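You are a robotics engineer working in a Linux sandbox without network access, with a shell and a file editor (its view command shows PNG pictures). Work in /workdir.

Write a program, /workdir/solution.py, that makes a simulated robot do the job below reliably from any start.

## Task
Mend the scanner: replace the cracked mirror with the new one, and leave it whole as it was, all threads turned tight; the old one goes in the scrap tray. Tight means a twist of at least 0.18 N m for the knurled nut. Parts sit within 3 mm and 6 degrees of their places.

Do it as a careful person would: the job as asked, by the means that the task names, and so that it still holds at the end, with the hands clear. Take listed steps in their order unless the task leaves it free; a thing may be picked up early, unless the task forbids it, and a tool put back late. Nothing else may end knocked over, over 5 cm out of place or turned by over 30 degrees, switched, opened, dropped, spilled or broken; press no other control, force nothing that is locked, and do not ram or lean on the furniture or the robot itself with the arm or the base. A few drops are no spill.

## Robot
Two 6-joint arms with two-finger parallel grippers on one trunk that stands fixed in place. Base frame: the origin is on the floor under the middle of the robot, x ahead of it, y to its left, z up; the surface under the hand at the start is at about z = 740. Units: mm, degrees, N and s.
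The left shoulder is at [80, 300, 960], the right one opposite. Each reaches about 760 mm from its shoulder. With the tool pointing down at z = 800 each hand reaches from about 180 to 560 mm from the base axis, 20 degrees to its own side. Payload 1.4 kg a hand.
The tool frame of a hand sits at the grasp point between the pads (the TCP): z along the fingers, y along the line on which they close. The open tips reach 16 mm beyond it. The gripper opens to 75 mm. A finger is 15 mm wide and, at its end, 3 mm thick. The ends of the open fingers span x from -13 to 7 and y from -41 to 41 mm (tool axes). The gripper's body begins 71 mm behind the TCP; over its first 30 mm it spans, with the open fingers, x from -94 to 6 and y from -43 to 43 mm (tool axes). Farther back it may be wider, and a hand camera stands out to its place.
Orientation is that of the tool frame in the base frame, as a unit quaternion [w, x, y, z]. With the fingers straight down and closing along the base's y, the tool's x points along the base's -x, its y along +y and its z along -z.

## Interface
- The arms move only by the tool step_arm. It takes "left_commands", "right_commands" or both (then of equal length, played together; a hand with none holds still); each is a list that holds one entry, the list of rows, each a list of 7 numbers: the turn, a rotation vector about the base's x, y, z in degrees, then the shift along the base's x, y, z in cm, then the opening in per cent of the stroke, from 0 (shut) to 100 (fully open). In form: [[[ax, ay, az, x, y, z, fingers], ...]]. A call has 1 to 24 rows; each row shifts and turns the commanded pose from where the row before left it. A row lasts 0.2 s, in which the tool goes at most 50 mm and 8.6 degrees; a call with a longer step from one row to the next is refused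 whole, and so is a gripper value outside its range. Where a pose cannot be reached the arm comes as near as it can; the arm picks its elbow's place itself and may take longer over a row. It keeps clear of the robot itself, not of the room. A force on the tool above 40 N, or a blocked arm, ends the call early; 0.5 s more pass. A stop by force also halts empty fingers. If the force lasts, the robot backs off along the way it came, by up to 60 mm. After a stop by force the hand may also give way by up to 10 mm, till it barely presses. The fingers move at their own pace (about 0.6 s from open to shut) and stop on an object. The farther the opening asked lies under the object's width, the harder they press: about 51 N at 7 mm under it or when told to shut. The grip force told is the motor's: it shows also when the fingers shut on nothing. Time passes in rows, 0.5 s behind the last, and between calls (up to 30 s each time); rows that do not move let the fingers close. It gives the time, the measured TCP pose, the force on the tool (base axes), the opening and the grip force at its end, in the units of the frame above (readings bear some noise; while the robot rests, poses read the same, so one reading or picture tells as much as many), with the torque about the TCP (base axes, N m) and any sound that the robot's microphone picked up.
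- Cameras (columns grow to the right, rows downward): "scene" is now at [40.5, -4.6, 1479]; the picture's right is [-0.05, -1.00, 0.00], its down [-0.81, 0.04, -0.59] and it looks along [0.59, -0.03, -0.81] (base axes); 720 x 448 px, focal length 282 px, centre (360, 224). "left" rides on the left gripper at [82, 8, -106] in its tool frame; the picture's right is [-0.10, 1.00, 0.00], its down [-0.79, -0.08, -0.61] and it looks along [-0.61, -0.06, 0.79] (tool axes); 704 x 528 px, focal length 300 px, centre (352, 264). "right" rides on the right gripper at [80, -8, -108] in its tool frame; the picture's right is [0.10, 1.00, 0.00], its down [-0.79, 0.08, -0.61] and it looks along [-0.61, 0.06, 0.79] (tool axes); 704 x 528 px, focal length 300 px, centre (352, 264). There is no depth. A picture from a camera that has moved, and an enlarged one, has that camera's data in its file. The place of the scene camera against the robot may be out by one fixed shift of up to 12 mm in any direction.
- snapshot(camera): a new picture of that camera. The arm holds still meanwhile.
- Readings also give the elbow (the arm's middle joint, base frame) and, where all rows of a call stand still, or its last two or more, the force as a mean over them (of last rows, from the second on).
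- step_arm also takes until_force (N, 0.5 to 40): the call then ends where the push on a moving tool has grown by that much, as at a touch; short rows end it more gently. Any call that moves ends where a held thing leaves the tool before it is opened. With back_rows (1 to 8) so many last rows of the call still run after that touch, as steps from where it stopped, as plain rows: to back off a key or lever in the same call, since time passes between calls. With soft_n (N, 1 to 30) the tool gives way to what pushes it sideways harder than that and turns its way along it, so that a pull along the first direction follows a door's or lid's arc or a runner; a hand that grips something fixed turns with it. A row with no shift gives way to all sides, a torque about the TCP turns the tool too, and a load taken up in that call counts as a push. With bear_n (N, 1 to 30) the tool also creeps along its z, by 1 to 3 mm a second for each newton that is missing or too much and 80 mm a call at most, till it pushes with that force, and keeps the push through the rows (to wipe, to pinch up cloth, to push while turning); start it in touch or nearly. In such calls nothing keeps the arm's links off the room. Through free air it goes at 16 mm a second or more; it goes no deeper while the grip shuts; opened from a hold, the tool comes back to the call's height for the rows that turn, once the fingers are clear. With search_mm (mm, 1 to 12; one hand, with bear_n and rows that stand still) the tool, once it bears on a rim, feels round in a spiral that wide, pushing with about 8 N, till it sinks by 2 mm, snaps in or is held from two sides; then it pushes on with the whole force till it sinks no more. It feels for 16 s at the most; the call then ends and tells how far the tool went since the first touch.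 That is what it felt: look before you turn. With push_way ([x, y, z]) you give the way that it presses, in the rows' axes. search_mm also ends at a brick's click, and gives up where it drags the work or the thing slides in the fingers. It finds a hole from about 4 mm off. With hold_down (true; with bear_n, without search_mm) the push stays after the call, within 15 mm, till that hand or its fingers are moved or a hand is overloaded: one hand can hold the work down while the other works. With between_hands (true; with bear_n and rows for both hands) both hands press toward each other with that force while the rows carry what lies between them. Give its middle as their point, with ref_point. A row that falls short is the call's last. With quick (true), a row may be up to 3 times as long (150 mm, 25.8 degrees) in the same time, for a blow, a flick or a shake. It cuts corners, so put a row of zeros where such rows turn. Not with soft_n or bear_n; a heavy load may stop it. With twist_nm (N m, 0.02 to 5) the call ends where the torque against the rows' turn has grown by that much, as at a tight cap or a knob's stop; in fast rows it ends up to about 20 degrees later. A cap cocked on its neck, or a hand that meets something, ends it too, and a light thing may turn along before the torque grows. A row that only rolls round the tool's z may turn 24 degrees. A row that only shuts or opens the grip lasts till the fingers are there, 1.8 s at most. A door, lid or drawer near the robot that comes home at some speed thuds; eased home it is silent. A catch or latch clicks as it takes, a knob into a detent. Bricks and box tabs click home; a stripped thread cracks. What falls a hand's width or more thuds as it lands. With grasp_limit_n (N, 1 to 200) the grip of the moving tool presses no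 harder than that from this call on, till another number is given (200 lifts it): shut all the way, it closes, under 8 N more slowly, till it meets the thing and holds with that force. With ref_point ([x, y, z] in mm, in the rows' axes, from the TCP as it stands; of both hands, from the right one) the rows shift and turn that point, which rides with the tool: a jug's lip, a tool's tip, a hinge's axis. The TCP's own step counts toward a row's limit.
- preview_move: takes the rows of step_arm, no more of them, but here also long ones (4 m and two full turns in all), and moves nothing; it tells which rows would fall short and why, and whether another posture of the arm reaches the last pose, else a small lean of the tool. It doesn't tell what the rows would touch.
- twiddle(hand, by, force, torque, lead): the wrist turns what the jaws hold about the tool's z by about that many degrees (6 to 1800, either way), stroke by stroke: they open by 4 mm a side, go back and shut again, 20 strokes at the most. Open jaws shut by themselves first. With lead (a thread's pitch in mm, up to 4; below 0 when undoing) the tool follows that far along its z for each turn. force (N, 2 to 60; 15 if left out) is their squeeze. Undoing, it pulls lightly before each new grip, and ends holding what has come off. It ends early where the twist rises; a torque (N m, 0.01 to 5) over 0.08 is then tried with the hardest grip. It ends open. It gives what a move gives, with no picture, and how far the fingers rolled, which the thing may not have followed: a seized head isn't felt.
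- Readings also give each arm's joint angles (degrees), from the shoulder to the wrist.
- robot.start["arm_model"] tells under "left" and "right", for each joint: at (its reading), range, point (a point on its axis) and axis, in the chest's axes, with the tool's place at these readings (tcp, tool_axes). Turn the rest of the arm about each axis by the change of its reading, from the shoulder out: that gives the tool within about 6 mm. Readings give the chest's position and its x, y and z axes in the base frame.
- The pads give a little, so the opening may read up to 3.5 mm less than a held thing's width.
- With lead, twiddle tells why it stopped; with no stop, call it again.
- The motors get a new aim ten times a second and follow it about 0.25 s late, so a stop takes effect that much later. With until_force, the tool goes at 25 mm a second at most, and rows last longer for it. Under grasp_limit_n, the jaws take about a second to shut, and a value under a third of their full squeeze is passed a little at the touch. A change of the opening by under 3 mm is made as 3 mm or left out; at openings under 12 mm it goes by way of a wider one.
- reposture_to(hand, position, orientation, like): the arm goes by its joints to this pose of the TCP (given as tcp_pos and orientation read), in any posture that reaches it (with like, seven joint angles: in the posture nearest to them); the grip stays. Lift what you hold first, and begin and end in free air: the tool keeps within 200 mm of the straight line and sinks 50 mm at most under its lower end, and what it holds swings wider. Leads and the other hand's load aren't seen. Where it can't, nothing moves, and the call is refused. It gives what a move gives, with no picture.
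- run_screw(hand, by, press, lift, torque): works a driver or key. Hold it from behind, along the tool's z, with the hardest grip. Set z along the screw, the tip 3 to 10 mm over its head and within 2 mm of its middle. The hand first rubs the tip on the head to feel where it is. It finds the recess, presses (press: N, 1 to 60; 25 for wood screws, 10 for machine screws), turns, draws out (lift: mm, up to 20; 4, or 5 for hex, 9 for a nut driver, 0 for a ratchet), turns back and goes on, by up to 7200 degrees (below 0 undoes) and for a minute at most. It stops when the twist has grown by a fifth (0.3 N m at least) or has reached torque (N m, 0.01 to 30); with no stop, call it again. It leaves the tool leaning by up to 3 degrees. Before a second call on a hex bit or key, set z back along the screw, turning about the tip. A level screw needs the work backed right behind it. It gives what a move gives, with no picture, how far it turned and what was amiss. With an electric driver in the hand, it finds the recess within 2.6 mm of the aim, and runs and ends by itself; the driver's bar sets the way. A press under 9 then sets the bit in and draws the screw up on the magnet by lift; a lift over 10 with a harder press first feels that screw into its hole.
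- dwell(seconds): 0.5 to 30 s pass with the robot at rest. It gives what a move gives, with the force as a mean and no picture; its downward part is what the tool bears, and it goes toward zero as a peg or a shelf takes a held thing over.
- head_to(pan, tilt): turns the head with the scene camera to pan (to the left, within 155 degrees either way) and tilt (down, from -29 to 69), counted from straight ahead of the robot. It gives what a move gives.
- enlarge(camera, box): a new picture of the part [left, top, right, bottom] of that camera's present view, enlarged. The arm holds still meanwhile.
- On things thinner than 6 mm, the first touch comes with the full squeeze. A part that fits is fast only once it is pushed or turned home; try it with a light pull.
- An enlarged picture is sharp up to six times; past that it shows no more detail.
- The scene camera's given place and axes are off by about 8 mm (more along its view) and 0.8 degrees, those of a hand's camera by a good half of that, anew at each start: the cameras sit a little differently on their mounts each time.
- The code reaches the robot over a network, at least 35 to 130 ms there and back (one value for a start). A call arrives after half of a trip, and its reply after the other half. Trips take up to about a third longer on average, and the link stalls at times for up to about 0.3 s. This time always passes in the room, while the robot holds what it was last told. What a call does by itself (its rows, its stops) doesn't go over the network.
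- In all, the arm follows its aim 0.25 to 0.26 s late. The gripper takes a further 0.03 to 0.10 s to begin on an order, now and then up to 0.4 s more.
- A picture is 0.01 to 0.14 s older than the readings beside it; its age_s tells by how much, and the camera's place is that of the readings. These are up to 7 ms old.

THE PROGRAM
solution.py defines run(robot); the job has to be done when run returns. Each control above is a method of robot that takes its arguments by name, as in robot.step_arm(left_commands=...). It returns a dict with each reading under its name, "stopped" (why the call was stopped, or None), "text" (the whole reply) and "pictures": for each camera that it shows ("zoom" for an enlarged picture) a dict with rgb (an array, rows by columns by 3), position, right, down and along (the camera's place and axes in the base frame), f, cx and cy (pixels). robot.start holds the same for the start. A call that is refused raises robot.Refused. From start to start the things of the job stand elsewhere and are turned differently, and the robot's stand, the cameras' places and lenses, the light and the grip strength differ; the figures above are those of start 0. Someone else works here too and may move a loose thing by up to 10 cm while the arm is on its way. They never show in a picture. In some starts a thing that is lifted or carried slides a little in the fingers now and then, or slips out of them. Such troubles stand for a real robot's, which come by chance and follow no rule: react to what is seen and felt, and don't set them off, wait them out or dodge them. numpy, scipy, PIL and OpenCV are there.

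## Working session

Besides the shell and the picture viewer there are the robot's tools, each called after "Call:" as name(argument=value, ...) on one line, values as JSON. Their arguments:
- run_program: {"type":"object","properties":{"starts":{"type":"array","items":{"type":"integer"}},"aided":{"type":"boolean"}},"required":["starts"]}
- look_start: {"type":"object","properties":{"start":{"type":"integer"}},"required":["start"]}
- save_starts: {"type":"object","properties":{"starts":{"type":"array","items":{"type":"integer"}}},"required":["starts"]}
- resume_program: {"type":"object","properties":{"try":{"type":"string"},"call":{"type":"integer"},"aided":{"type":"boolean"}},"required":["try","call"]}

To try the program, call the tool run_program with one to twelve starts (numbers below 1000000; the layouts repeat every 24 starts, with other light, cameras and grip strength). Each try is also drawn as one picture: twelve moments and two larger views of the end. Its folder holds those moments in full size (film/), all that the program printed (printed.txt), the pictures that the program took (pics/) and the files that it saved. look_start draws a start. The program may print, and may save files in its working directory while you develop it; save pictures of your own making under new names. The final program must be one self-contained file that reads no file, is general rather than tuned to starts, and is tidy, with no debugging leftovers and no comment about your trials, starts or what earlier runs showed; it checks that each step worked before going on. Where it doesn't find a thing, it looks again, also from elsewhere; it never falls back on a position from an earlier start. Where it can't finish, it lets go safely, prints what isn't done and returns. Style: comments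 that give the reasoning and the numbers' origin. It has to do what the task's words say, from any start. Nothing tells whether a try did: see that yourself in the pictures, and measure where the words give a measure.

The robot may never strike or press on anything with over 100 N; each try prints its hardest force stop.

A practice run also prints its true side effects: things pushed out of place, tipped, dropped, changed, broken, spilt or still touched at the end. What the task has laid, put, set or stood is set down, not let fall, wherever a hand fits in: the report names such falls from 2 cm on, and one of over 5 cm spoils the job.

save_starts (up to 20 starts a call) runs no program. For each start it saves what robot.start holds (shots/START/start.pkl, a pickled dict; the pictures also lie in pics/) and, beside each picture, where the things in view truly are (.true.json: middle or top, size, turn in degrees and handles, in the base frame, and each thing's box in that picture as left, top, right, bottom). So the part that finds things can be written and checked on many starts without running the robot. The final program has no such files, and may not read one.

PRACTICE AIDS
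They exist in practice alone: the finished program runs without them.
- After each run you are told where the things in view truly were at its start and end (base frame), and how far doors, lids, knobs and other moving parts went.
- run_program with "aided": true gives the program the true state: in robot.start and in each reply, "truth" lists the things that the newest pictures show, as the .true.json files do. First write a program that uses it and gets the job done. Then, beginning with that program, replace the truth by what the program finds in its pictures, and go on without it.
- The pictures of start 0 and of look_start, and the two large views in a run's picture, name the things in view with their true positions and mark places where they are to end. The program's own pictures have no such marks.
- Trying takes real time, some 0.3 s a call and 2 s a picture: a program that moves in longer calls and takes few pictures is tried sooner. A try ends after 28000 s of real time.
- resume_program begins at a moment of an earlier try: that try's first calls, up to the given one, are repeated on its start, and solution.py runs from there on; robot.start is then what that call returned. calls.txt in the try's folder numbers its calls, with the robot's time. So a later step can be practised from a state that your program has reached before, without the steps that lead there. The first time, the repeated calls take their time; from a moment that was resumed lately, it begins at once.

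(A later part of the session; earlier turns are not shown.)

View /tmp/a.png

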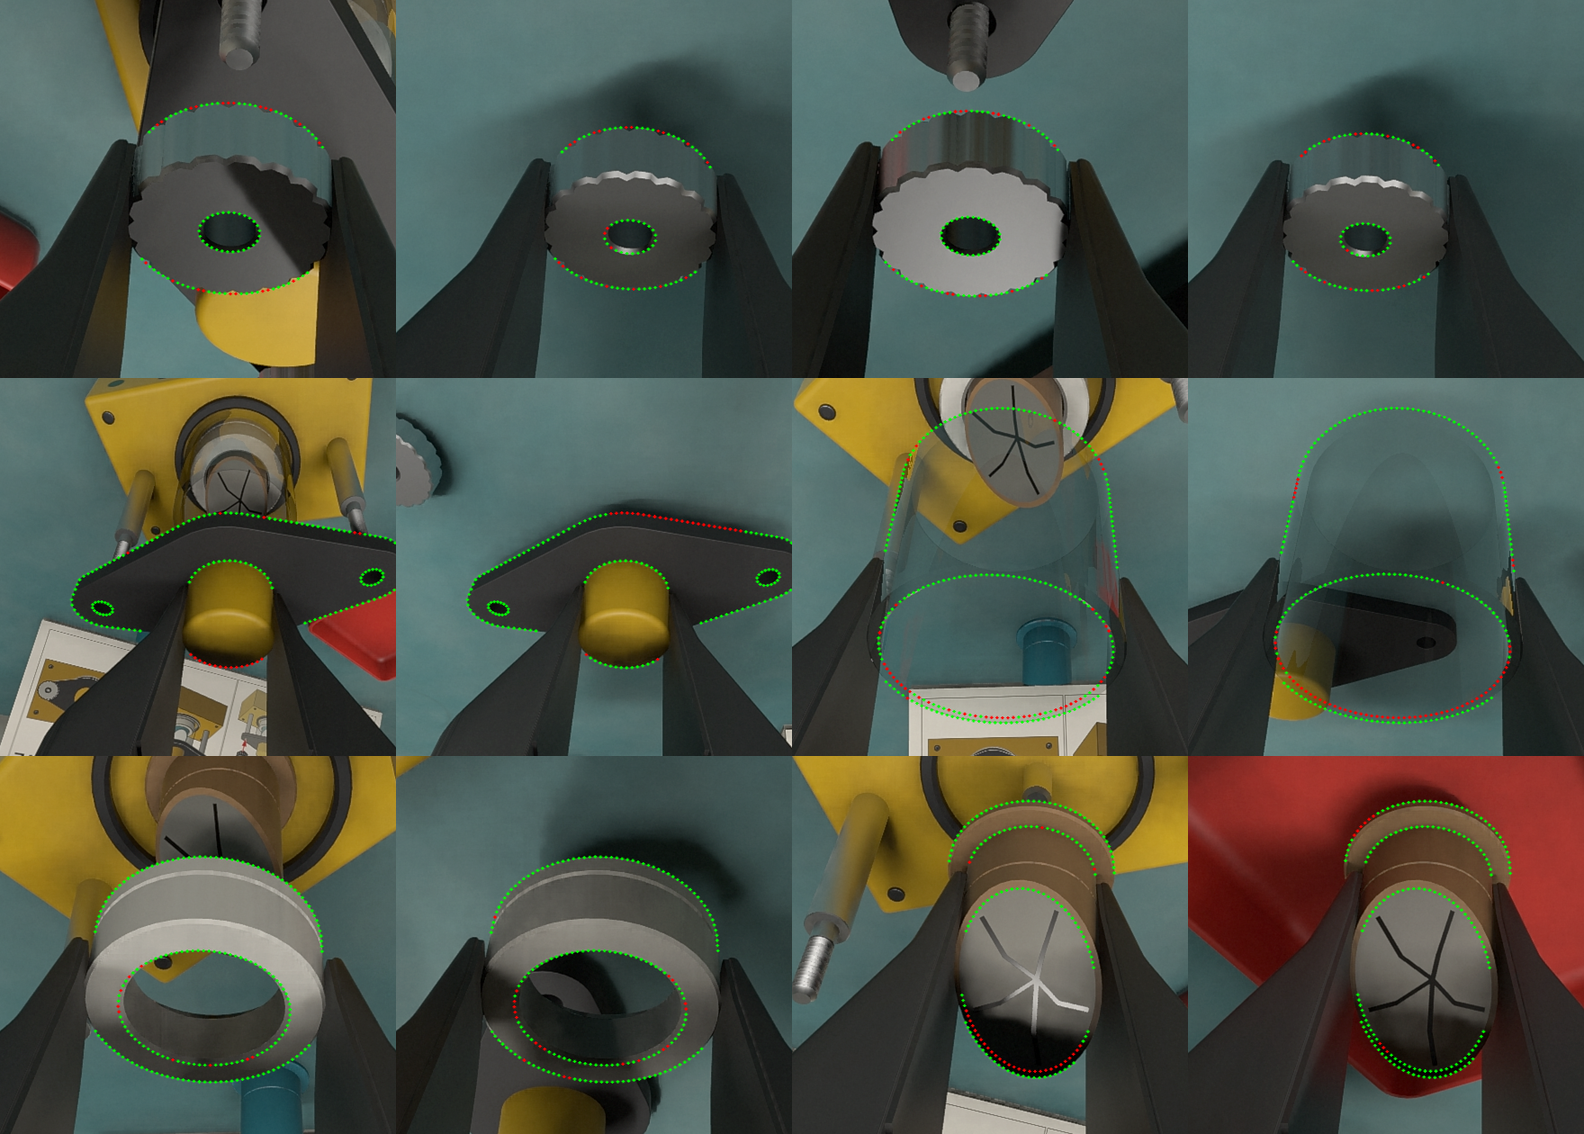

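```bash
cd /workdir && ls -la . src dev runs && cat build.sh && cat src/10_geometry.py src/20_shapes.py
```

```text
.:
total 88
drwxr-xr-x  9 agent agent  4096 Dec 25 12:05 .
drwxr-xr-x 22 root  root   4096 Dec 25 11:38 ..
drwxr-xr-x  2 agent agent  4096 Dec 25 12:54 __pycache__
-rwxr-xr-x  1 agent agent   132 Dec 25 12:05 build.sh
drwxr-xr-x  2 agent agent  4096 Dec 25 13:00 dev
drwxr-xr-x  2 agent agent  4096 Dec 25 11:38 pics
drwxr-xr-x 37 agent agent  4096 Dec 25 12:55 runs
drwxr-xr-x 14 agent agent  4096 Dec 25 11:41 shots
-rw-r--r--  1 agent agent 43669 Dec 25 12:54 solution.py
drwxr-xr-x  2 agent agent  4096 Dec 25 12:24 src
drwxr-xr-x  3 agent agent  4096 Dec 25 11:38 start0

dev:
total 380
drwxr-xr-x 2 agent agent   4096 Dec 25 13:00 .
drwxr-xr-x 9 agent agent   4096 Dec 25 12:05 ..
-rw-r--r-- 1 agent agent   2903 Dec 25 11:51 base0.py
-rw-r--r-- 1 agent agent   1249 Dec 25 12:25 ck.py
-rw-r--r-- 1 agent agent   2648 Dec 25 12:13 dbg.py
-rw-r--r-- 1 agent agent    610 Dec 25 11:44 e1.py
-rw-r--r-- 1 agent agent   1965 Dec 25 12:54 e10.py
-rw-r--r-- 1 agent agent    998 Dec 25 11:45 e2.py
-rw-r--r-- 1 agent agent   1764 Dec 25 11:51 e3.py
-rw-r--r-- 1 agent agent   1185 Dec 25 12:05 e4.py
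-rw-r--r-- 1 agent agent   1023 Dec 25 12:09 e5.py
-rw-r--r-- 1 agent agent   1725 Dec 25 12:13 e6.py
-rw-r--r-- 1 agent agent    781 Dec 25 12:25 e7.py
-rw-r--r-- 1 agent agent   1716 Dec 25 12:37 e8.py
-rw-r--r-- 1 agent agent   1322 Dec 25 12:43 e9.py
-rw-r--r-- 1 agent agent   2963 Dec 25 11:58 fing.pkl
-rw-r--r-- 1 agent agent   4018 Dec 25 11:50 g1.py
-rw-r--r-- 1 agent agent   4691 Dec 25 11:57 g2.py
-rw-r--r-- 1 agent agent   2172 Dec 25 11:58 g3.py
-rw-r--r-- 1 agent agent   2583 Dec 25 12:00 g4.py
-rw-r--r-- 1 agent agent    411 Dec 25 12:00 g5.py
-rw-r--r-- 1 agent agent   1784 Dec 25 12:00 g6.py
-rw-r--r-- 1 agent agent   7256 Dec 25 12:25 j0.py
-rw-r--r-- 1 agent agent   1050 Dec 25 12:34 m1.py
-rw-r--r-- 1 agent agent   3768 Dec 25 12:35 m2.py
-rw-r--r-- 1 agent agent   1413 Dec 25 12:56 m3.py
-rw-r--r-- 1 agent agent   1267 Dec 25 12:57 m4.py
-rw-r--r-- 1 agent agent    273 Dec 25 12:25 mkres.py
-rw-r--r-- 1 agent agent    823 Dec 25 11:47 mont.py
-rw-r--r-- 1 agent agent    982 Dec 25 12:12 off.py
-rw-r--r-- 1 agent agent   1866 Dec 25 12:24 p1.py
-rw-r--r-- 1 agent agent  35090 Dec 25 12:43 res.py
-rw-r--r-- 1 agent agent   2105 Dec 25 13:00 t1.py
-rw-r--r-- 1 agent agent 189365 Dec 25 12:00 views.pkl
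-rw-r--r-- 1 agent agent   6432 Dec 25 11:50 vis0.py
-rw-r--r-- 1 agent agent   9348 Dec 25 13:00 vision_old.py

runs:
total 148
drwxr-xr-x 37 agent agent 4096 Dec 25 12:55 .
drwxr-xr-x  9 agent agent 4096 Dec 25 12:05 ..
drwxr-xr-x  4 agent agent 4096 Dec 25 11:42 002_start0
drwxr-xr-x  4 agent agent 4096 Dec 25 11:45 003_start0
drwxr-xr-x  4 agent agent 4096 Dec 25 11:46 004_start0
drwxr-xr-x  4 agent agent 4096 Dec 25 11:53 005_start10
drwxr-xr-x  4 agent agent 4096 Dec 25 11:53 005_start2
drwxr-xr-x  4 agent agent 4096 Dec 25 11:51 005_start26
drwxr-xr-x  4 agent agent 4096 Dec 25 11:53 005_start4
drwxr-xr-x  4 agent agent 4096 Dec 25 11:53 005_start5
drwxr-xr-x  4 agent agent 4096 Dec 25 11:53 005_start7
drwxr-xr-x  4 agent agent 4096 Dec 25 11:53 005_start8
drwxr-xr-x  4 agent agent 4096 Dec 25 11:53 005_start9
drwxr-xr-x  4 agent agent 4096 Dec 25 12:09 006_start9
drwxr-xr-x  4 agent agent 4096 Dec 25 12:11 007_start9
drwxr-xr-x  4 agent agent 4096 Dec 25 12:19 008_start9
drwxr-xr-x  4 agent agent 4096 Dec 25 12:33 009_start9
drwxr-xr-x  4 agent agent 4096 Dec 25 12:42 010_start9
drwxr-xr-x  4 agent agent 4096 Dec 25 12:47 011_start9
drwxr-xr-x  4 agent agent 4096 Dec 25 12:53 012_start24
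drwxr-xr-x  4 agent agent 4096 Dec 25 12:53 012_start25
drwxr-xr-x  4 agent agent 4096 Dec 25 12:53 012_start26
drwxr-xr-x  4 agent agent 4096 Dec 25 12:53 012_start27
drwxr-xr-x  4 agent agent 4096 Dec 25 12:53 012_start28
drwxr-xr-x  4 agent agent 4096 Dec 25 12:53 012_start29
drwxr-xr-x  4 agent agent 4096 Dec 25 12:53 012_start30
drwxr-xr-x  4 agent agent 4096 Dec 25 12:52 012_start31
drwxr-xr-x  4 agent agent 4096 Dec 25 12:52 012_start32
drwxr-xr-x  4 agent agent 4096 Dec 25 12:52 012_start33
drwxr-xr-x  4 agent agent 4096 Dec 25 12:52 012_start34
drwxr-xr-x  4 agent agent 4096 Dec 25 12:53 012_start35
drwxr-xr-x  4 agent agent 4096 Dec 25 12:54 013_start24
drwxr-xr-x  4 agent agent 4096 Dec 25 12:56 014_start27
drwxr-xr-x  4 agent agent 4096 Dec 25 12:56 014_start28
drwxr-xr-x  4 agent agent 4096 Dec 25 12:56 014_start29
drwxr-xr-x  4 agent agent 4096 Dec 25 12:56 014_start33
drwxr-xr-x  4 agent agent 4096 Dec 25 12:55 014_start35

src:
total 52
drwxr-xr-x 2 agent agent  4096 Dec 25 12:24 .
drwxr-xr-x 9 agent agent  4096 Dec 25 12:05 ..
-rw-r--r-- 1 agent agent  2371 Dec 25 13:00 10_geometry.py
-rw-r--r-- 1 agent agent  4216 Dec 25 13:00 20_shapes.py
-rw-r--r-- 1 agent agent 10906 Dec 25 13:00 30_vision.py
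-rw-r--r-- 1 agent agent 10554 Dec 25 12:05 40_arm.py
-rw-r--r-- 1 agent agent  4722 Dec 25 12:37 50_planning.py
#!/bin/bash
cd /workdir; cat src/*.py > solution.py
for f in "$@"; do cat $f >> solution.py; done
python3 -m py_compile solution.py
"""Mend the laser scanner: take it apart, swap the mirror and build it up again.

Units are mm, degrees, N and N m. A pose is a 4x4 matrix. The "world" is the base frame as the
hand cameras measure it, with the scanner's body as the landmark.
"""
from itertools import product

import cv2
import numpy as np
from scipy.spatial import ConvexHull
from scipy.spatial.transform import Rotation


class Trouble(Exception):
    """A step that can't be done."""


# ---------------------------------------------------------------- poses

def rot(vector):
    return Rotation.from_rotvec(np.radians(vector)).as_matrix()


def rotvec(T):
    return np.degrees(Rotation.from_matrix(T[:3, :3]).as_rotvec())


def pose(p=(0, 0, 0), R=np.eye(3)):
    T = np.eye(4)
    T[:3, :3], T[:3, 3] = R, p
    return T


def upright(x, y, z, yaw=0.0):
    return pose((x, y, z), rot([0, 0, yaw]))


def inv(T):
    return pose(-T[:3, :3].T @ T[:3, 3], T[:3, :3].T)


def apply(T, points):
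    return np.asarray(points, float) @ T[:3, :3].T + T[:3, 3]


def nudge(v):
    """The pose of a small shift v[:3] and turn v[3:]."""
    return pose(v[:3], rot(v[3:]))


def gap(A, B):
    """Shift and turn from pose A to pose B, in the axes that both are given in."""
    return np.r_[B[:3, 3] - A[:3, 3], rotvec(B[:3, :3] @ A[:3, :3].T)]


def moved(T, v):
    """The inverse of gap: T shifted by v[:3] and turned by v[3:] about its own origin."""
    return pose(T[:3, 3] + v[:3], rot(v[3:]) @ T[:3, :3])


def raised(T, dz):
    return pose((0, 0, dz)) @ T


def about(point, vector):
    """A turn about an axis through a point."""
    R = rot(vector)
    return pose(point - R @ point, R)


def wrap(angle):
    return (angle + 180) % 360 - 180


def yaw_of(T):
    """Turn about the vertical, read off the y axis, which a lean of the hand leaves level."""
    return np.degrees(np.arctan2(-T[0, 1], T[1, 1]))


def tilt_of(T):
    return np.degrees(np.arccos(np.clip(T[2, 2], -1, 1)))


def tool_pose(p, yaw, lean):
    """Fingers down, then leant about the line on which they close so that they point away from
    the camera's side. The pads stay upright, so a leant hand still grips an upright part true."""
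    return pose(p, rot([0, 0, yaw]) @ rot([0, -lean, 0]) @ np.diag([-1.0, 1.0, -1.0]))


def lean_of(T):
    return np.degrees(np.arctan2(-T[2, 0], -T[2, 2]))


norm = np.linalg.norm


# ---------------------------------------------------------------- shapes

# Typical colours. Only the direction of the difference across an edge is used, so the light may vary.
YELLOW, BLACK, TEAL = (170, 135, 30), (35, 35, 35), (78, 108, 107)
RED, ANY = (150, 35, 30), (np.nan,) * 3
TABLE, DECK = 740.0, 786.0   # heights of the table and of the body's top
POST = 52.0                  # the posts' distance from the spindle


class Solid:
    """A convex piece. Only a piece with 'traced' set has an outline that is true enough to fit."""

    def __init__(self, points, colour=ANY, traced=True):
        hull = ConvexHull(points)
        self.points = np.asarray(points, float)[hull.vertices]
        self.planes = np.unique(hull.equations.round(4), axis=0)
        self.colour, self.traced = colour, traced
        self.middle = (self.points.min(0) + self.points.max(0)) / 2
        self.radius = norm(self.points - self.middle, axis=1).max()


def turned(profile, x=0.0, y=0.0, n=40):
    """Points of a body of revolution from (radius, height) pairs."""
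    a = np.arange(n) * 2 * np.pi / n
    return np.vstack([np.c_[x + r * np.cos(a), y + r * np.sin(a), np.full(n, z)] for r, z in profile])


def cylinder(r, z0, z1, x=0.0, y=0.0, n=40):
    return turned([(r, z0), (r, z1)], x, y, n)


def disc(r, z, x=0.0, slope=0.0):
    """A film on a face, whose outline is a rim, a hole or the mirror's glass."""
    points = cylinder(r, z, z + 0.02, x)
    return points + points[:, 1:2] * [0, 0, slope]


def box(xs, ys, zs):
    return np.array([[x, y, z] for x in xs for y in ys for z in zs], float)


def rounded_box(hx, hy, z0, z1, r):
    a = np.radians([0, 30, 60, 90])
    ball = np.array([[np.cos(e) * np.cos(t), np.cos(e) * np.sin(t), np.sin(e)] for e in a for t in a]) * r
    half = np.array([hx, hy, (z1 - z0) / 2]) - r
    return np.vstack([(half + ball) * s for s in box(*[(-1, 1)] * 3)]) + [0, 0, (z0 + z1) / 2]


# The sizes were measured in many pictures of the parts. The body's origin is the middle of its
# top, every other part's is the middle of its foot.
BODY = ([Solid(rounded_box(67.5, 42.5, -44.4, 0, 3.6), YELLOW),
         Solid(cylinder(32.6, -0.2, 4.7), BLACK)]
        + [Solid(cylinder(2.77, -0.2, 0.4, x, y, 20), BLACK) for x in (-58, 58) for y in (-33, 33)]
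        + [Solid(cylinder(5, -0.1, 52, x, n=16), traced=False) for x in (-POST, POST)]
        + [Solid(cylinder(3, 52, 74, x, n=16), traced=False) for x in (-POST, POST)])
HEAD = [Solid(np.vstack([cylinder(r, 0, 7.9, x) for x, r in ((0, 29.7), (-POST, 11.7), (POST, 11.7))]), BLACK),
        Solid(turned([(16, 7.7), (16, 29.7), (15.35, 31.3), (13.8, 31.95)]), YELLOW),
        Solid(disc(3.9, 7.95, -POST)), Solid(disc(3.9, 7.95, POST))]
NUT = [Solid(cylinder(13.3, 4.4, 14.4)), Solid(disc(3.95, 14.45)), Solid(cylinder(7, 0, 4.5), traced=False)]
WINDOW = [Solid(cylinder(28, 0, 52)), Solid(disc(25.4, 52.05))]
SHIELD = [Solid(turned([(23.5, 0.2), (23.5, 17.2), (22.9, 17.8)])), Solid(disc(16.7, 17.85))]
MIRROR = [Solid(turned([(19.45, 0), (19.45, 2.6), (18.95, 3.1)])),
          Solid(np.vstack([disc(15, 3), disc(15, 34.3, slope=0.9)])), Solid(disc(13.85, 34.55, slope=0.9))]
TRAY = [Solid(np.vstack([cylinder(8, 0.5, 30, x, y, 24) for x in (-57, 57) for y in (-47, 47)]), RED)]

# A finger's outline in the tool frame, y counted from its pad: back edge, end, tip, outer edge.
FINGER = np.array([[-46.9, 2.02, -32.4], [-11.6, -0.32, 7.1], [4.87, -0.09, 15.47],
                   [6.16, 2.69, 15.52], [6.34, 7.63, -12.74], [6.61, 15.03, -30.92]])


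def hand_solids(width, margin=0.0):
    """The fingers and the gripper's body in the tool frame, as far as they hide things."""
    m = margin
    tip = [[5 + m, -m, 16 + m], [6.5 + m, 3 + m, 16 + m], [-12 - m, -m, 7.5 + m], [-12 - m, 3.5 + m, 7.5 + m],
           [6.5 + m, -m, -13], [6.5 + m, 8 + m, -13], [-30 - m, -m, -13], [-30 - m, 8 + m, -13]]
    root = tip[4:] + [[x, y, -71] for x in (7 + m, -84 - m) for y in (-m, 32 + m)]
    solids = [Solid((np.array(piece) + [0, width / 2, 0]) * [1, s, 1], BLACK, False)
              for piece in (tip, root) for s in (-1, 1)]
    return solids + [Solid(box((-94, 8 + m), (-60, 60), (-100, -60 + m)), BLACK, False)]
```

```bash
cd /workdir && cat src/30_vision.py src/40_arm.py
```

```text
# ---------------------------------------------------------------- fitting shapes to pictures

class Picture:
    def __init__(self, data):
        self.rgb = cv2.GaussianBlur(np.asarray(data["rgb"], np.float32), (0, 0), 0.9)
        self.f, self.centre = data["f"], np.array([data["cx"], data["cy"]]) - 0.5
        u, _, vt = np.linalg.svd(np.c_[data["right"], data["down"], data["along"]])
        self.told = pose(data["position"], u @ vt)   # the camera's pose as the robot tells it
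        self.size = np.array(self.rgb.shape[1::-1])
        # The direction of the local edges, scaled against the picture's own grain and not by their
        # contrast: the faint window then counts as much as the black head, and clutter cancels out.
        dx, dy = (cv2.Sobel(self.rgb, cv2.CV_32F, *order) for order in ((1, 0), (0, 1)))
        tensor = np.dstack([(dx * dx - dy * dy).sum(2), (2 * dx * dy).sum(2), (dx * dx + dy * dy).sum(2)])
        tensor = cv2.GaussianBlur(tensor, (0, 0), 1.0)
        self.directions = tensor[..., :2] / (tensor[..., 2:] + np.percentile(tensor[..., 2], 30) * 1.5 + 1e-3)
        self.directions = self.directions.astype(np.float32)

    def project(self, points):
        return self.f * points[..., :2] / np.maximum(points[..., 2:], 1) + self.centre

    def rays(self, pixels):
        return np.c_[(pixels - self.centre) / self.f, np.ones(len(pixels))]

    def inside(self, pixels, rim=4):
        return ((pixels > rim) & (pixels < self.size - 1 - rim)).all(-1)

    def colours(self, pixels, image=None):
        """Colours at a two-dimensional array of pixels."""
        pixels = pixels.astype(np.float32)
        return cv2.remap(self.rgb if image is None else image, pixels[..., 0], pixels[..., 1],
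                         cv2.INTER_LINEAR, borderMode=cv2.BORDER_REPLICATE)

    def alignment(self, pixels, normals):
        """1 where an edge runs across the normal, 0 on plain or cluttered ground, -1 where along it."""
        doubled = np.c_[normals[:, 0] ** 2 - normals[:, 1] ** 2, 2 * normals[:, 0] * normals[:, 1]]
        return np.einsum("ijk,jk->ij", self.colours(pixels, self.directions), doubled.astype(np.float32))

    def edges(self, pixels, normals, contrast, reach):
        """How far along each normal the edge lies, and its strength. 'contrast' is the unit colour
        difference expected from outside to inside, or NaN where any will do."""
        s = np.arange(-reach - 1.5, reach + 1.6, 0.5)
        line = pixels[:, None] + normals[:, None] * s[:, None]
        along = normals[:, None, ::-1] * [1.5, -1.5]
        profile = sum(self.colours(line + k * along) for k in (-1, 0, 1)) / 3
        step, s = profile[:, :-2] - profile[:, 2:], s[2:-2]
        signed = np.maximum(np.einsum("ijk,ik->ij", step, np.nan_to_num(contrast)), 0)
        score = np.where(np.isnan(contrast[:, :1]), norm(step, axis=2), signed)
        before, here, after = score[:, :-2], score[:, 1:-1], score[:, 2:]
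        peak = (here >= before) & (here > after)
        at = np.arange(len(pixels)), np.argmax(np.sqrt(here) * peak * np.exp(-0.5 * (s / reach) ** 2), 1)
        a, b, c = before[at], here[at], after[at]
        return s[at[1]] + 0.25 * np.clip((a - c) / np.minimum(a - 2 * b + c, -1e-6), -1, 1), b * peak[at]


def first_hit(scene, rays):
    """Index of the first solid on each ray from the camera, or -1. scene: (solid, pose) pairs."""
    nearest, index = np.full(len(rays), np.inf), np.full(len(rays), -1)
    units = rays / norm(rays, axis=1, keepdims=True)
    for i, (solid, T) in enumerate(scene):
        near = np.flatnonzero(norm(np.cross(units, apply(T, solid.middle)), axis=1) < solid.radius)
        normals = solid.planes[:, :3] @ T[:3, :3].T
        slope = rays[near] @ normals.T
        t = (normals @ T[:3, 3] - solid.planes[:, 3]) / np.where(slope == 0, 1e-9, slope)
        enter, leave = np.where(slope < 0, t, -np.inf).max(1), np.where(slope >= 0, t, np.inf).min(1)
        hit = (enter < leave) & (enter > 0) & (enter < nearest[near])
        nearest[near[hit]], index[near[hit]] = enter[hit], i
    return index


def outline(picture, solid, T, spacing=6):
    """Points on a solid's outline (camera frame) and their outward normals in the picture."""
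    points = apply(T, solid.points)
    pixels = picture.project(points)
    a = cv2.convexHull(pixels.astype(np.float32), returnPoints=False)[:, 0]
    b = np.roll(a, -1)
    side = pixels[b] - pixels[a]
    length = np.maximum(norm(side, axis=1), 1e-9)
    run = np.r_[0, np.cumsum(length)]
    count = int(np.clip(run[-1] / spacing, 16, 400))
    s = (np.arange(count) + 0.5) * run[-1] / count
    k = np.searchsorted(run, s) - 1
    w = ((s - run[k]) / length[k])[:, None]
    return points[a[k]] * (1 - w) + points[b[k]] * w, side[k, ::-1] * [1, -1] / length[k, None]


def visible_edges(picture, model, T, others):
    """The points of a model's outline that nothing hides: points, normals, expected contrast."""
    scene = [(solid, T) for solid in model] + list(others)
    traces = [(i, *outline(picture, solid, T)) for i, solid in enumerate(model) if solid.traced]
    own = np.concatenate([np.full(len(points), i) for i, points, _ in traces])
    points, normals = (np.vstack([trace[k] for trace in traces]) for k in (1, 2))
    pixels = picture.project(points)
    within = first_hit(scene, picture.rays(pixels - 1.5 * normals))
    beyond = first_hit(scene, picture.rays(pixels + 1.5 * normals))
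    colours = np.array([solid.colour for solid, _ in scene] + [TEAL], float)
    trusted = np.array([solid.traced for solid, _ in scene] + [True])
    contrast = colours[own] - colours[beyond]
    size = norm(contrast, axis=1)
    keep = picture.inside(pixels) & (within == own) & (beyond != own) & trusted[beyond] & ~(size < 15)
    return points[keep], normals[keep], contrast[keep] / size[keep, None]


class Fit:
    """A pose in the camera's frame, with the count and share of outline points that bear it out
    and the information that they hold about a nudge of it."""

    def __init__(self, T, count=0, share=0.0, information=np.zeros((6, 6))):
        self.T, self.count, self.share, self.information = T, count, share, information
        self.merit = share * count / (count + 10)   # a few points may agree by chance


def fit(picture, edges_at, T, spread, reaches=(7, 5, 4, 3, 3)):
    """Move pose T till the outline edges_at(T) lies on the picture's edges. 'spread' tells how far
    it may lie from where it begins, in its own axes."""
    expected = T
    prior = np.diag(1 / np.square(np.array(spread, float)))
    for reach in reaches:
        points, normals, contrast = edges_at(T)
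        if len(points) < 8:
            return Fit(T)
        offset, strength = picture.edges(picture.project(points), normals, contrast, reach)
        slope = np.c_[normals, -(normals * points[:, :2]).sum(1) / points[:, 2]] * (picture.f / points[:, 2:])
        slope = slope @ T[:3, :3]
        J = np.c_[slope, np.radians(np.cross(apply(inv(T), points), slope))]
        pull, x = prior @ gap(np.eye(4), inv(expected) @ T), np.zeros(6)
        # Tukey weights, tightened step by step; neighbouring points err alike, hence the half.
        for limit in np.geomspace(reach * 1.2, max(reach * 0.45, 1.5), 6):
            weight = 0.5 * np.clip(strength / 6, 0, 1) * np.clip(1 - ((offset - J @ x) / limit) ** 2, 0, 1) ** 2
            information = (J.T * weight) @ J
            x = np.linalg.solve(information + prior, (J.T * weight) @ offset - pull)
        T = T @ nudge(x)
    found = picture.project(points) + normals * offset[:, None]
    good = (abs(offset - J @ x) < 1.5) & (strength > 0) & (picture.alignment(found[None], normals)[0] > 0.4)
    return Fit(T, int(good.sum()), good.mean(), information)


def search(picture, edges_at, expected, spread, reach, turns=(0,), lifts=(0,), axis=2, tries=4):
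    """Find a thing that may have slid by 'reach' across one axis of its frame, and turned about or
    moved along that axis by any of 'turns' and 'lifts'. The likeliest places are fitted."""
    along, plane = np.eye(3)[axis], np.delete(np.eye(3), axis, 0)
    step, half = 3 * expected[2, 3] / picture.f, min(reach, 25)   # three pixels; one outline serves 50 mm
    shifts = grid((half, step), (half, step)) @ plane @ expected[:3, :3].T
    candidates = []
    for tile, turn, lift in product(grid((reach + 24, 50), (reach + 24, 50)) @ plane, turns, lifts):
        T = expected @ pose(tile + lift * along, rot(turn * along))
        points, normals, _ = edges_at(T)
        if len(points) >= 16:
            some = slice(None, None, 1 + len(points) // 100)
            scores = picture.alignment(picture.project(points[some] + shifts[:, None]), normals[some]).mean(1)
            for _ in range(2):
                best = shifts[scores.argmax()]
                candidates.append((scores.max() * len(points) / (len(points) + 15), pose(best) @ T))
                scores[norm(shifts - best, axis=1) < 2.5 * step] = -1
    candidates.sort(key=lambda candidate: -candidate[0])
    fits = [fit(picture, edges_at, T, spread) for _, T in candidates[:tries]]
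    return max(fits, key=lambda found: found.merit, default=Fit(expected))


def grid(*axes):
    """All combinations of values from -half to half in steps, for (half, step) pairs."""
    values = [np.arange(-(half // step), half // step + 1) * step for half, step in axes]
    return np.stack(np.meshgrid(*values, indexing="ij"), -1).reshape(-1, len(axes))


def finger_edges(picture, T, width):
    """The outline of both fingers, dark against anything, for a tool pose T in the camera's frame."""
    points, tangents = [], []
    for side in (1, -1):
        corners = (FINGER + [0, width / 2, 0]) * [1, side, 1]
        for a, b, n in zip(corners, corners[1:], (24, 6, 3, 10, 14)):
            points.append(a + (b - a) * np.linspace(0.2, 0.8, n)[:, None])
            tangents.append(np.tile((b - a) * side / 100, (n, 1)))
    points, tangents = np.vstack(points), np.vstack(tangents)
    pixels = picture.project(apply(T, points))
    along = picture.project(apply(T, points + tangents)) - pixels
    normals = along[:, ::-1] * [1, -1] / norm(along, axis=1, keepdims=True)
    keep = picture.inside(pixels)
    return apply(T, points)[keep], normals[keep], np.full((keep.sum(), 3), -3 ** -0.5)


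def body_edges(picture, model, T, others):
    """As visible_edges, without the foot of a side that is seen at under 22 degrees: such a side
    mirrors the table, and its outline vanishes."""
    points, normals, contrast = visible_edges(picture, model, T, others)
    local = apply(inv(T), points)
    to_camera = inv(T)[:3, 3] - local
    facing = to_camera[:, :2] * np.sign(local[:, :2]) * (abs(local[:, :2]) > (63.5, 38.5))
    keep = (local[:, 2] > -5) | (facing.max(1) > np.sin(np.radians(22)) * norm(to_camera, axis=1))
    return points[keep], normals[keep], contrast[keep]


# ---------------------------------------------------------------- the arms

# Link sizes, from robot.start["arm_model"]: shoulder offset, upper arm, forearm, wrist link.
SHOULDER, UPPER, FORE, LINK = 20.0, 264.0, 252.2, 74.0
ELBOW_ZERO = 13.75                     # the elbow's reading when the arm is straight
WRIST = np.array([-44.0, 0.0, -166.3])  # where the last two axes meet, in the tool frame


def posture(base, T):
    """Joint angles (swing, shoulder, elbow, pitch, side, roll) for a tool pose, and the joints'
    points and axes. Beyond reach the elbow comes out straight."""
    wrist = apply(T, WRIST)
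    swing = np.arctan2(wrist[1] - base[1], wrist[0] - base[0])
    up, out = np.array([0, 0, 1.0]), np.array([np.cos(swing), np.sin(swing), 0])
    across, z = np.array([-out[1], out[0], 0]), T[:3, 2]

    def way(angle):
        return out * np.sin(angle) + up * np.cos(angle)

    pitch = np.arctan2(z @ out, z[2]) % (2 * np.pi)
    shoulder, knuckle = base + SHOULDER * out, wrist - LINK * way(pitch)
    span = knuckle - shoulder
    bend = np.arccos(np.clip((span @ span - UPPER ** 2 - FORE ** 2) / (2 * UPPER * FORE), -1, 1))
    rise = np.arctan2(span @ out, span[2]) - np.arctan2(FORE * np.sin(bend), UPPER + FORE * np.cos(bend))
    roll = np.arctan2(-way(pitch + np.pi / 2) @ T[:3, 1], way(pitch + np.pi / 2) @ T[:3, 0])
    angles = np.degrees([swing, rise, bend, pitch - rise - bend, np.arcsin(z @ across), roll])
    angles += [0, 0, ELBOW_ZERO, -ELBOW_ZERO, 0, 0]
    points = np.array([base, shoulder, shoulder + UPPER * way(rise), knuckle, wrist, wrist])
    return angles, points, np.array([up, across, across, across, way(pitch - np.pi / 2), z])


def joint_room(angles):
    """Degrees to the nearest joint limit (arm_model's ranges). The elbow stays 14 degrees short
    of straight, where the arm could no longer correct along its length."""
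    _, rise, elbow, pitch, side, roll = angles
    return min(118 - rise, 88 + rise, elbow - ELBOW_ZERO - 14, 165 - elbow, 88 - abs(pitch),
               80 - abs(side), 118 - abs(roll))


class Survey:
    """A Kalman filter for where the hands truly are. Its state is the scanner's x, y and yaw and,
    for each arm: six joint offsets, a shift of its base and of its tool, the sag of three joints
    with reach, and a slack (backlash) that fades as the hand travels."""
    ARM_SPREAD = np.r_[0.5, 1.0, 1.2, 3.5, 2.5, 1.5, [12.0] * 3, 0.5, 0.3, 1.0, 0.4, 0.4, 0.3]
    SLACK = np.r_[[0.6] * 3, [0.15] * 3]

    def __init__(self):
        spread = np.r_[self.ARM_SPREAD, self.SLACK]
        self.x = np.zeros(3 + 2 * len(spread))
        self.P = np.diag(np.r_[30, 30, 10, spread, spread] ** 2)
        self.block = {"left": np.arange(3, 24), "right": np.arange(24, 45)}
        self.seen_from = {}

    def body(self, x=None):
        x = self.x if x is None else x
        return upright(x[0], x[1], DECK, x[2])

    def loosen_body(self, mm, degrees):
        self.P[:3, :3] += np.diag([mm, mm, degrees]) ** 2

    def kept_slack(self, side, reading):
        step = gap(self.seen_from.get(side, reading), reading)
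        return np.exp(-norm(step[:3]) / 120 - norm(step[3:]) / 60)

    def true_pose(self, arm, reading, x=None):
        e = (self.x if x is None else x)[self.block[arm.side]]
        _, points, axes = posture(arm.base, reading)
        offsets = e[:6].copy()
        offsets[1:4] += e[12:15] * norm((points[4] - points[1:4])[:, :2], axis=1) / (400, 250, 70)
        turns = Rotation.from_rotvec(np.radians(axes * offsets[:, None])).as_matrix()
        T = pose(e[6:9])
        for point, R in zip(points, turns):
            T = T @ pose(point - R @ point, R)
        return moved(T @ reading @ pose(e[9:12]), e[15:] * self.kept_slack(arm.side, reading))

    def update(self, arm, reading, found):
        """Take in a fit of the body in that arm's camera."""
        slack, kept = self.block[arm.side][15:], self.kept_slack(arm.side, reading)
        self.x[slack] *= kept
        self.P[slack] *= kept
        self.P[:, slack] *= kept
        self.P[slack, slack] += self.SLACK ** 2 * max(1 - kept ** 2, 0.3)
        self.seen_from[arm.side] = reading

        def miss(x):
            seen = inv(self.true_pose(arm, reading, x) @ arm.mount) @ self.body(x)
            return gap(np.eye(4), inv(found.T) @ seen)

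        noise = np.linalg.inv(found.information + 1e-4 * np.eye(6)) * 2 + np.diag([0.1] * 3 + [0.08] * 3) ** 2
        x, H = self.x.copy(), np.zeros((6, len(self.x)))
        for _ in range(2):
            here = miss(x)
            for i in np.r_[0:3, self.block[arm.side]]:
                H[:, i] = (miss(x + 0.01 * np.eye(len(x))[i]) - here) / 0.01
            innovation = -here - H @ (self.x - x)
            S = H @ self.P @ H.T + noise
            if innovation @ np.linalg.solve(S, innovation) > 25:   # far beyond chance: it has been moved
                self.loosen_body(norm(innovation[:3]) + 1, norm(innovation[3:]) + 0.5)
                S = H @ self.P @ H.T + noise
            gain = self.P @ H.T @ np.linalg.inv(S)
            x = self.x + gain @ innovation
        self.x, self.P = x, self.P - gain @ S @ gain.T


class Arm:
    """One arm, moved by true poses of its tool."""

    def __init__(self, robot, side, survey):
        self.robot, self.side, self.survey = robot, side, survey
        self.sign = 1 if side == "left" else -1
        shoulder = robot.start["arm_model"][side]["point"]
        self.base = np.array(robot.start["chest position"]) + [shoulder[0][0], shoulder[0][1], shoulder[1][2]]
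        # The camera's nominal place in the tool frame (task description) and its turn as first told.
        self.take(robot.start)
        told = Picture(robot.start["pictures"][side]).told
        self.nominal = pose((80, 8 * self.sign, -108), (inv(self.reading) @ told)[:3, :3])
        self.mount, self.calibrated = self.nominal, False
        self.opening = self.width

    def take(self, reply):
        w, x, y, z = reply[self.side + "_orientation"]
        self.reading = pose(reply[self.side + "_tcp_pos"], Rotation.from_quat([x, y, z, w]).as_matrix())
        self.width = reply[self.side + "_gripper_width"]
        self.force = np.array(reply.get(self.side + "_mean force", reply[self.side + "_wrist_force"]))
        self.torque = np.array(reply[self.side + "_ft_torque"])
        self.reply = reply
        return reply

    @property
    def tool(self):
        return self.survey.true_pose(self, self.reading)

    def reading_for(self, T, rounds=3):
        reading = T
        for _ in range(rounds):
            reading = reading @ inv(self.survey.true_pose(self, reading)) @ T
        return reading

    def play(self, steps, openings=None, **options):
        """Send steps (shift, turn) of the commanded pose, 24 a call; stop with the first call that stops."""
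        openings = [self.opening] * len(steps) if openings is None else openings
        rows = [[*map(float, step[3:]), *map(float, step[:3] / 10), float(np.clip(mm / 0.75, 0, 100))]
                for step, mm in zip(steps, openings)]
        self.opening = openings[-1]
        for i in range(0, len(rows), 24):
            reply = self.take(self.robot.step_arm(**{self.side + "_commands": [rows[i:i + 24]]}, **options))
            if reply["stopped"] or "out of reach" in reply["text"]:
                return False
        return True

    def steps_along(self, poses, mm=30, degrees=7):
        """Steps from the present reading through true poses, none longer than mm or degrees."""
        steps, here, last = [], self.tool, self.reading
        for goal in poses:
            way = gap(here, goal)
            n = int(np.ceil(max(norm(way[:3]) / mm, norm(way[3:]) / degrees, 1e-6)))
            for k in range(1, n + 1):
                reading = self.reading_for(moved(here, way * k / n))
                steps.append(gap(last, reading))
                last = reading
            here = goal
        return steps

    def move(self, *poses, mm=30, degrees=7, **options):
        return self.play(self.steps_along(poses, mm, degrees), **options)

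    def settle(self, T, within=0.5, tries=6):
        """Friction leaves the tool a millimetre or two off its command: correct that by the readings."""
        for _ in range(tries):
            miss = gap(self.reading, self.reading_for(T))
            if norm(miss[:2]) < within and abs(miss[2]) < 1.5 * within and norm(miss[3:]) < within:
                return True
            self.play([miss * 0.4, miss * 0.4, np.zeros(6)]) if max(norm(miss[:3]) / 40, norm(miss[3:]) / 7) < 1 \
                else self.move(T)
        return False

    def grip(self, mm, newtons=200):
        self.play([np.zeros(6)], [mm], grasp_limit_n=newtons)

    def picture(self, points=None):
        """A hand picture, enlarged round these points (tool frame) if given. Its camera's pose is
        also the freshest and finest reading of the tool."""
        if points is None:
            picture = Picture(self.robot.snapshot(camera=self.side)["pictures"][self.side])
        else:
            lens = self.robot.start["pictures"][self.side]
            picture = Picture(self.robot.enlarge(camera=self.side, box=frame(lens, apply(inv(self.mount), points)))
                              ["pictures"]["zoom"])
        self.reading = picture.told @ inv(self.nominal)
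        return picture

    def calibrate(self):
        """Find how the camera truly sits on its mount, from the outline of the open fingers."""
        picture = self.picture(box((8, -30), (-50, 50), (22, -30)))
        expected = inv(self.nominal)

        def edges_at(T):
            return finger_edges(picture, T, self.width)

        shift = best_shifts(picture, edges_at(expected), grid((12, 0.8), (12, 0.8), (12, 2)))[0]
        found = fit(picture, edges_at, pose(shift) @ expected, [4] * 3 + [0.3] * 3, (6, 4, 3, 3), expected)
        if found.share > 0.7:
            self.mount, self.calibrated = inv(found.T), True
        return found


def frame(lens, points, rim=12):
    """The box of a camera's plain picture that holds these points (camera frame)."""
    size = np.array(lens["rgb"].shape[1::-1])
    pixels = lens["f"] * points[:, :2] / np.maximum(points[:, 2:], 20) + [lens["cx"], lens["cy"]]
    low, high = np.clip(pixels.min(0) - rim, 0, size), np.clip(pixels.max(0) + rim, 0, size)
    half = size / 2 * np.clip(((high - low) / size).max(), 0.25, 1)
    middle = np.clip((low + high) / 2, half, size - half)
    return [int(round(v)) for v in np.r_[middle - half, middle + half]]
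```

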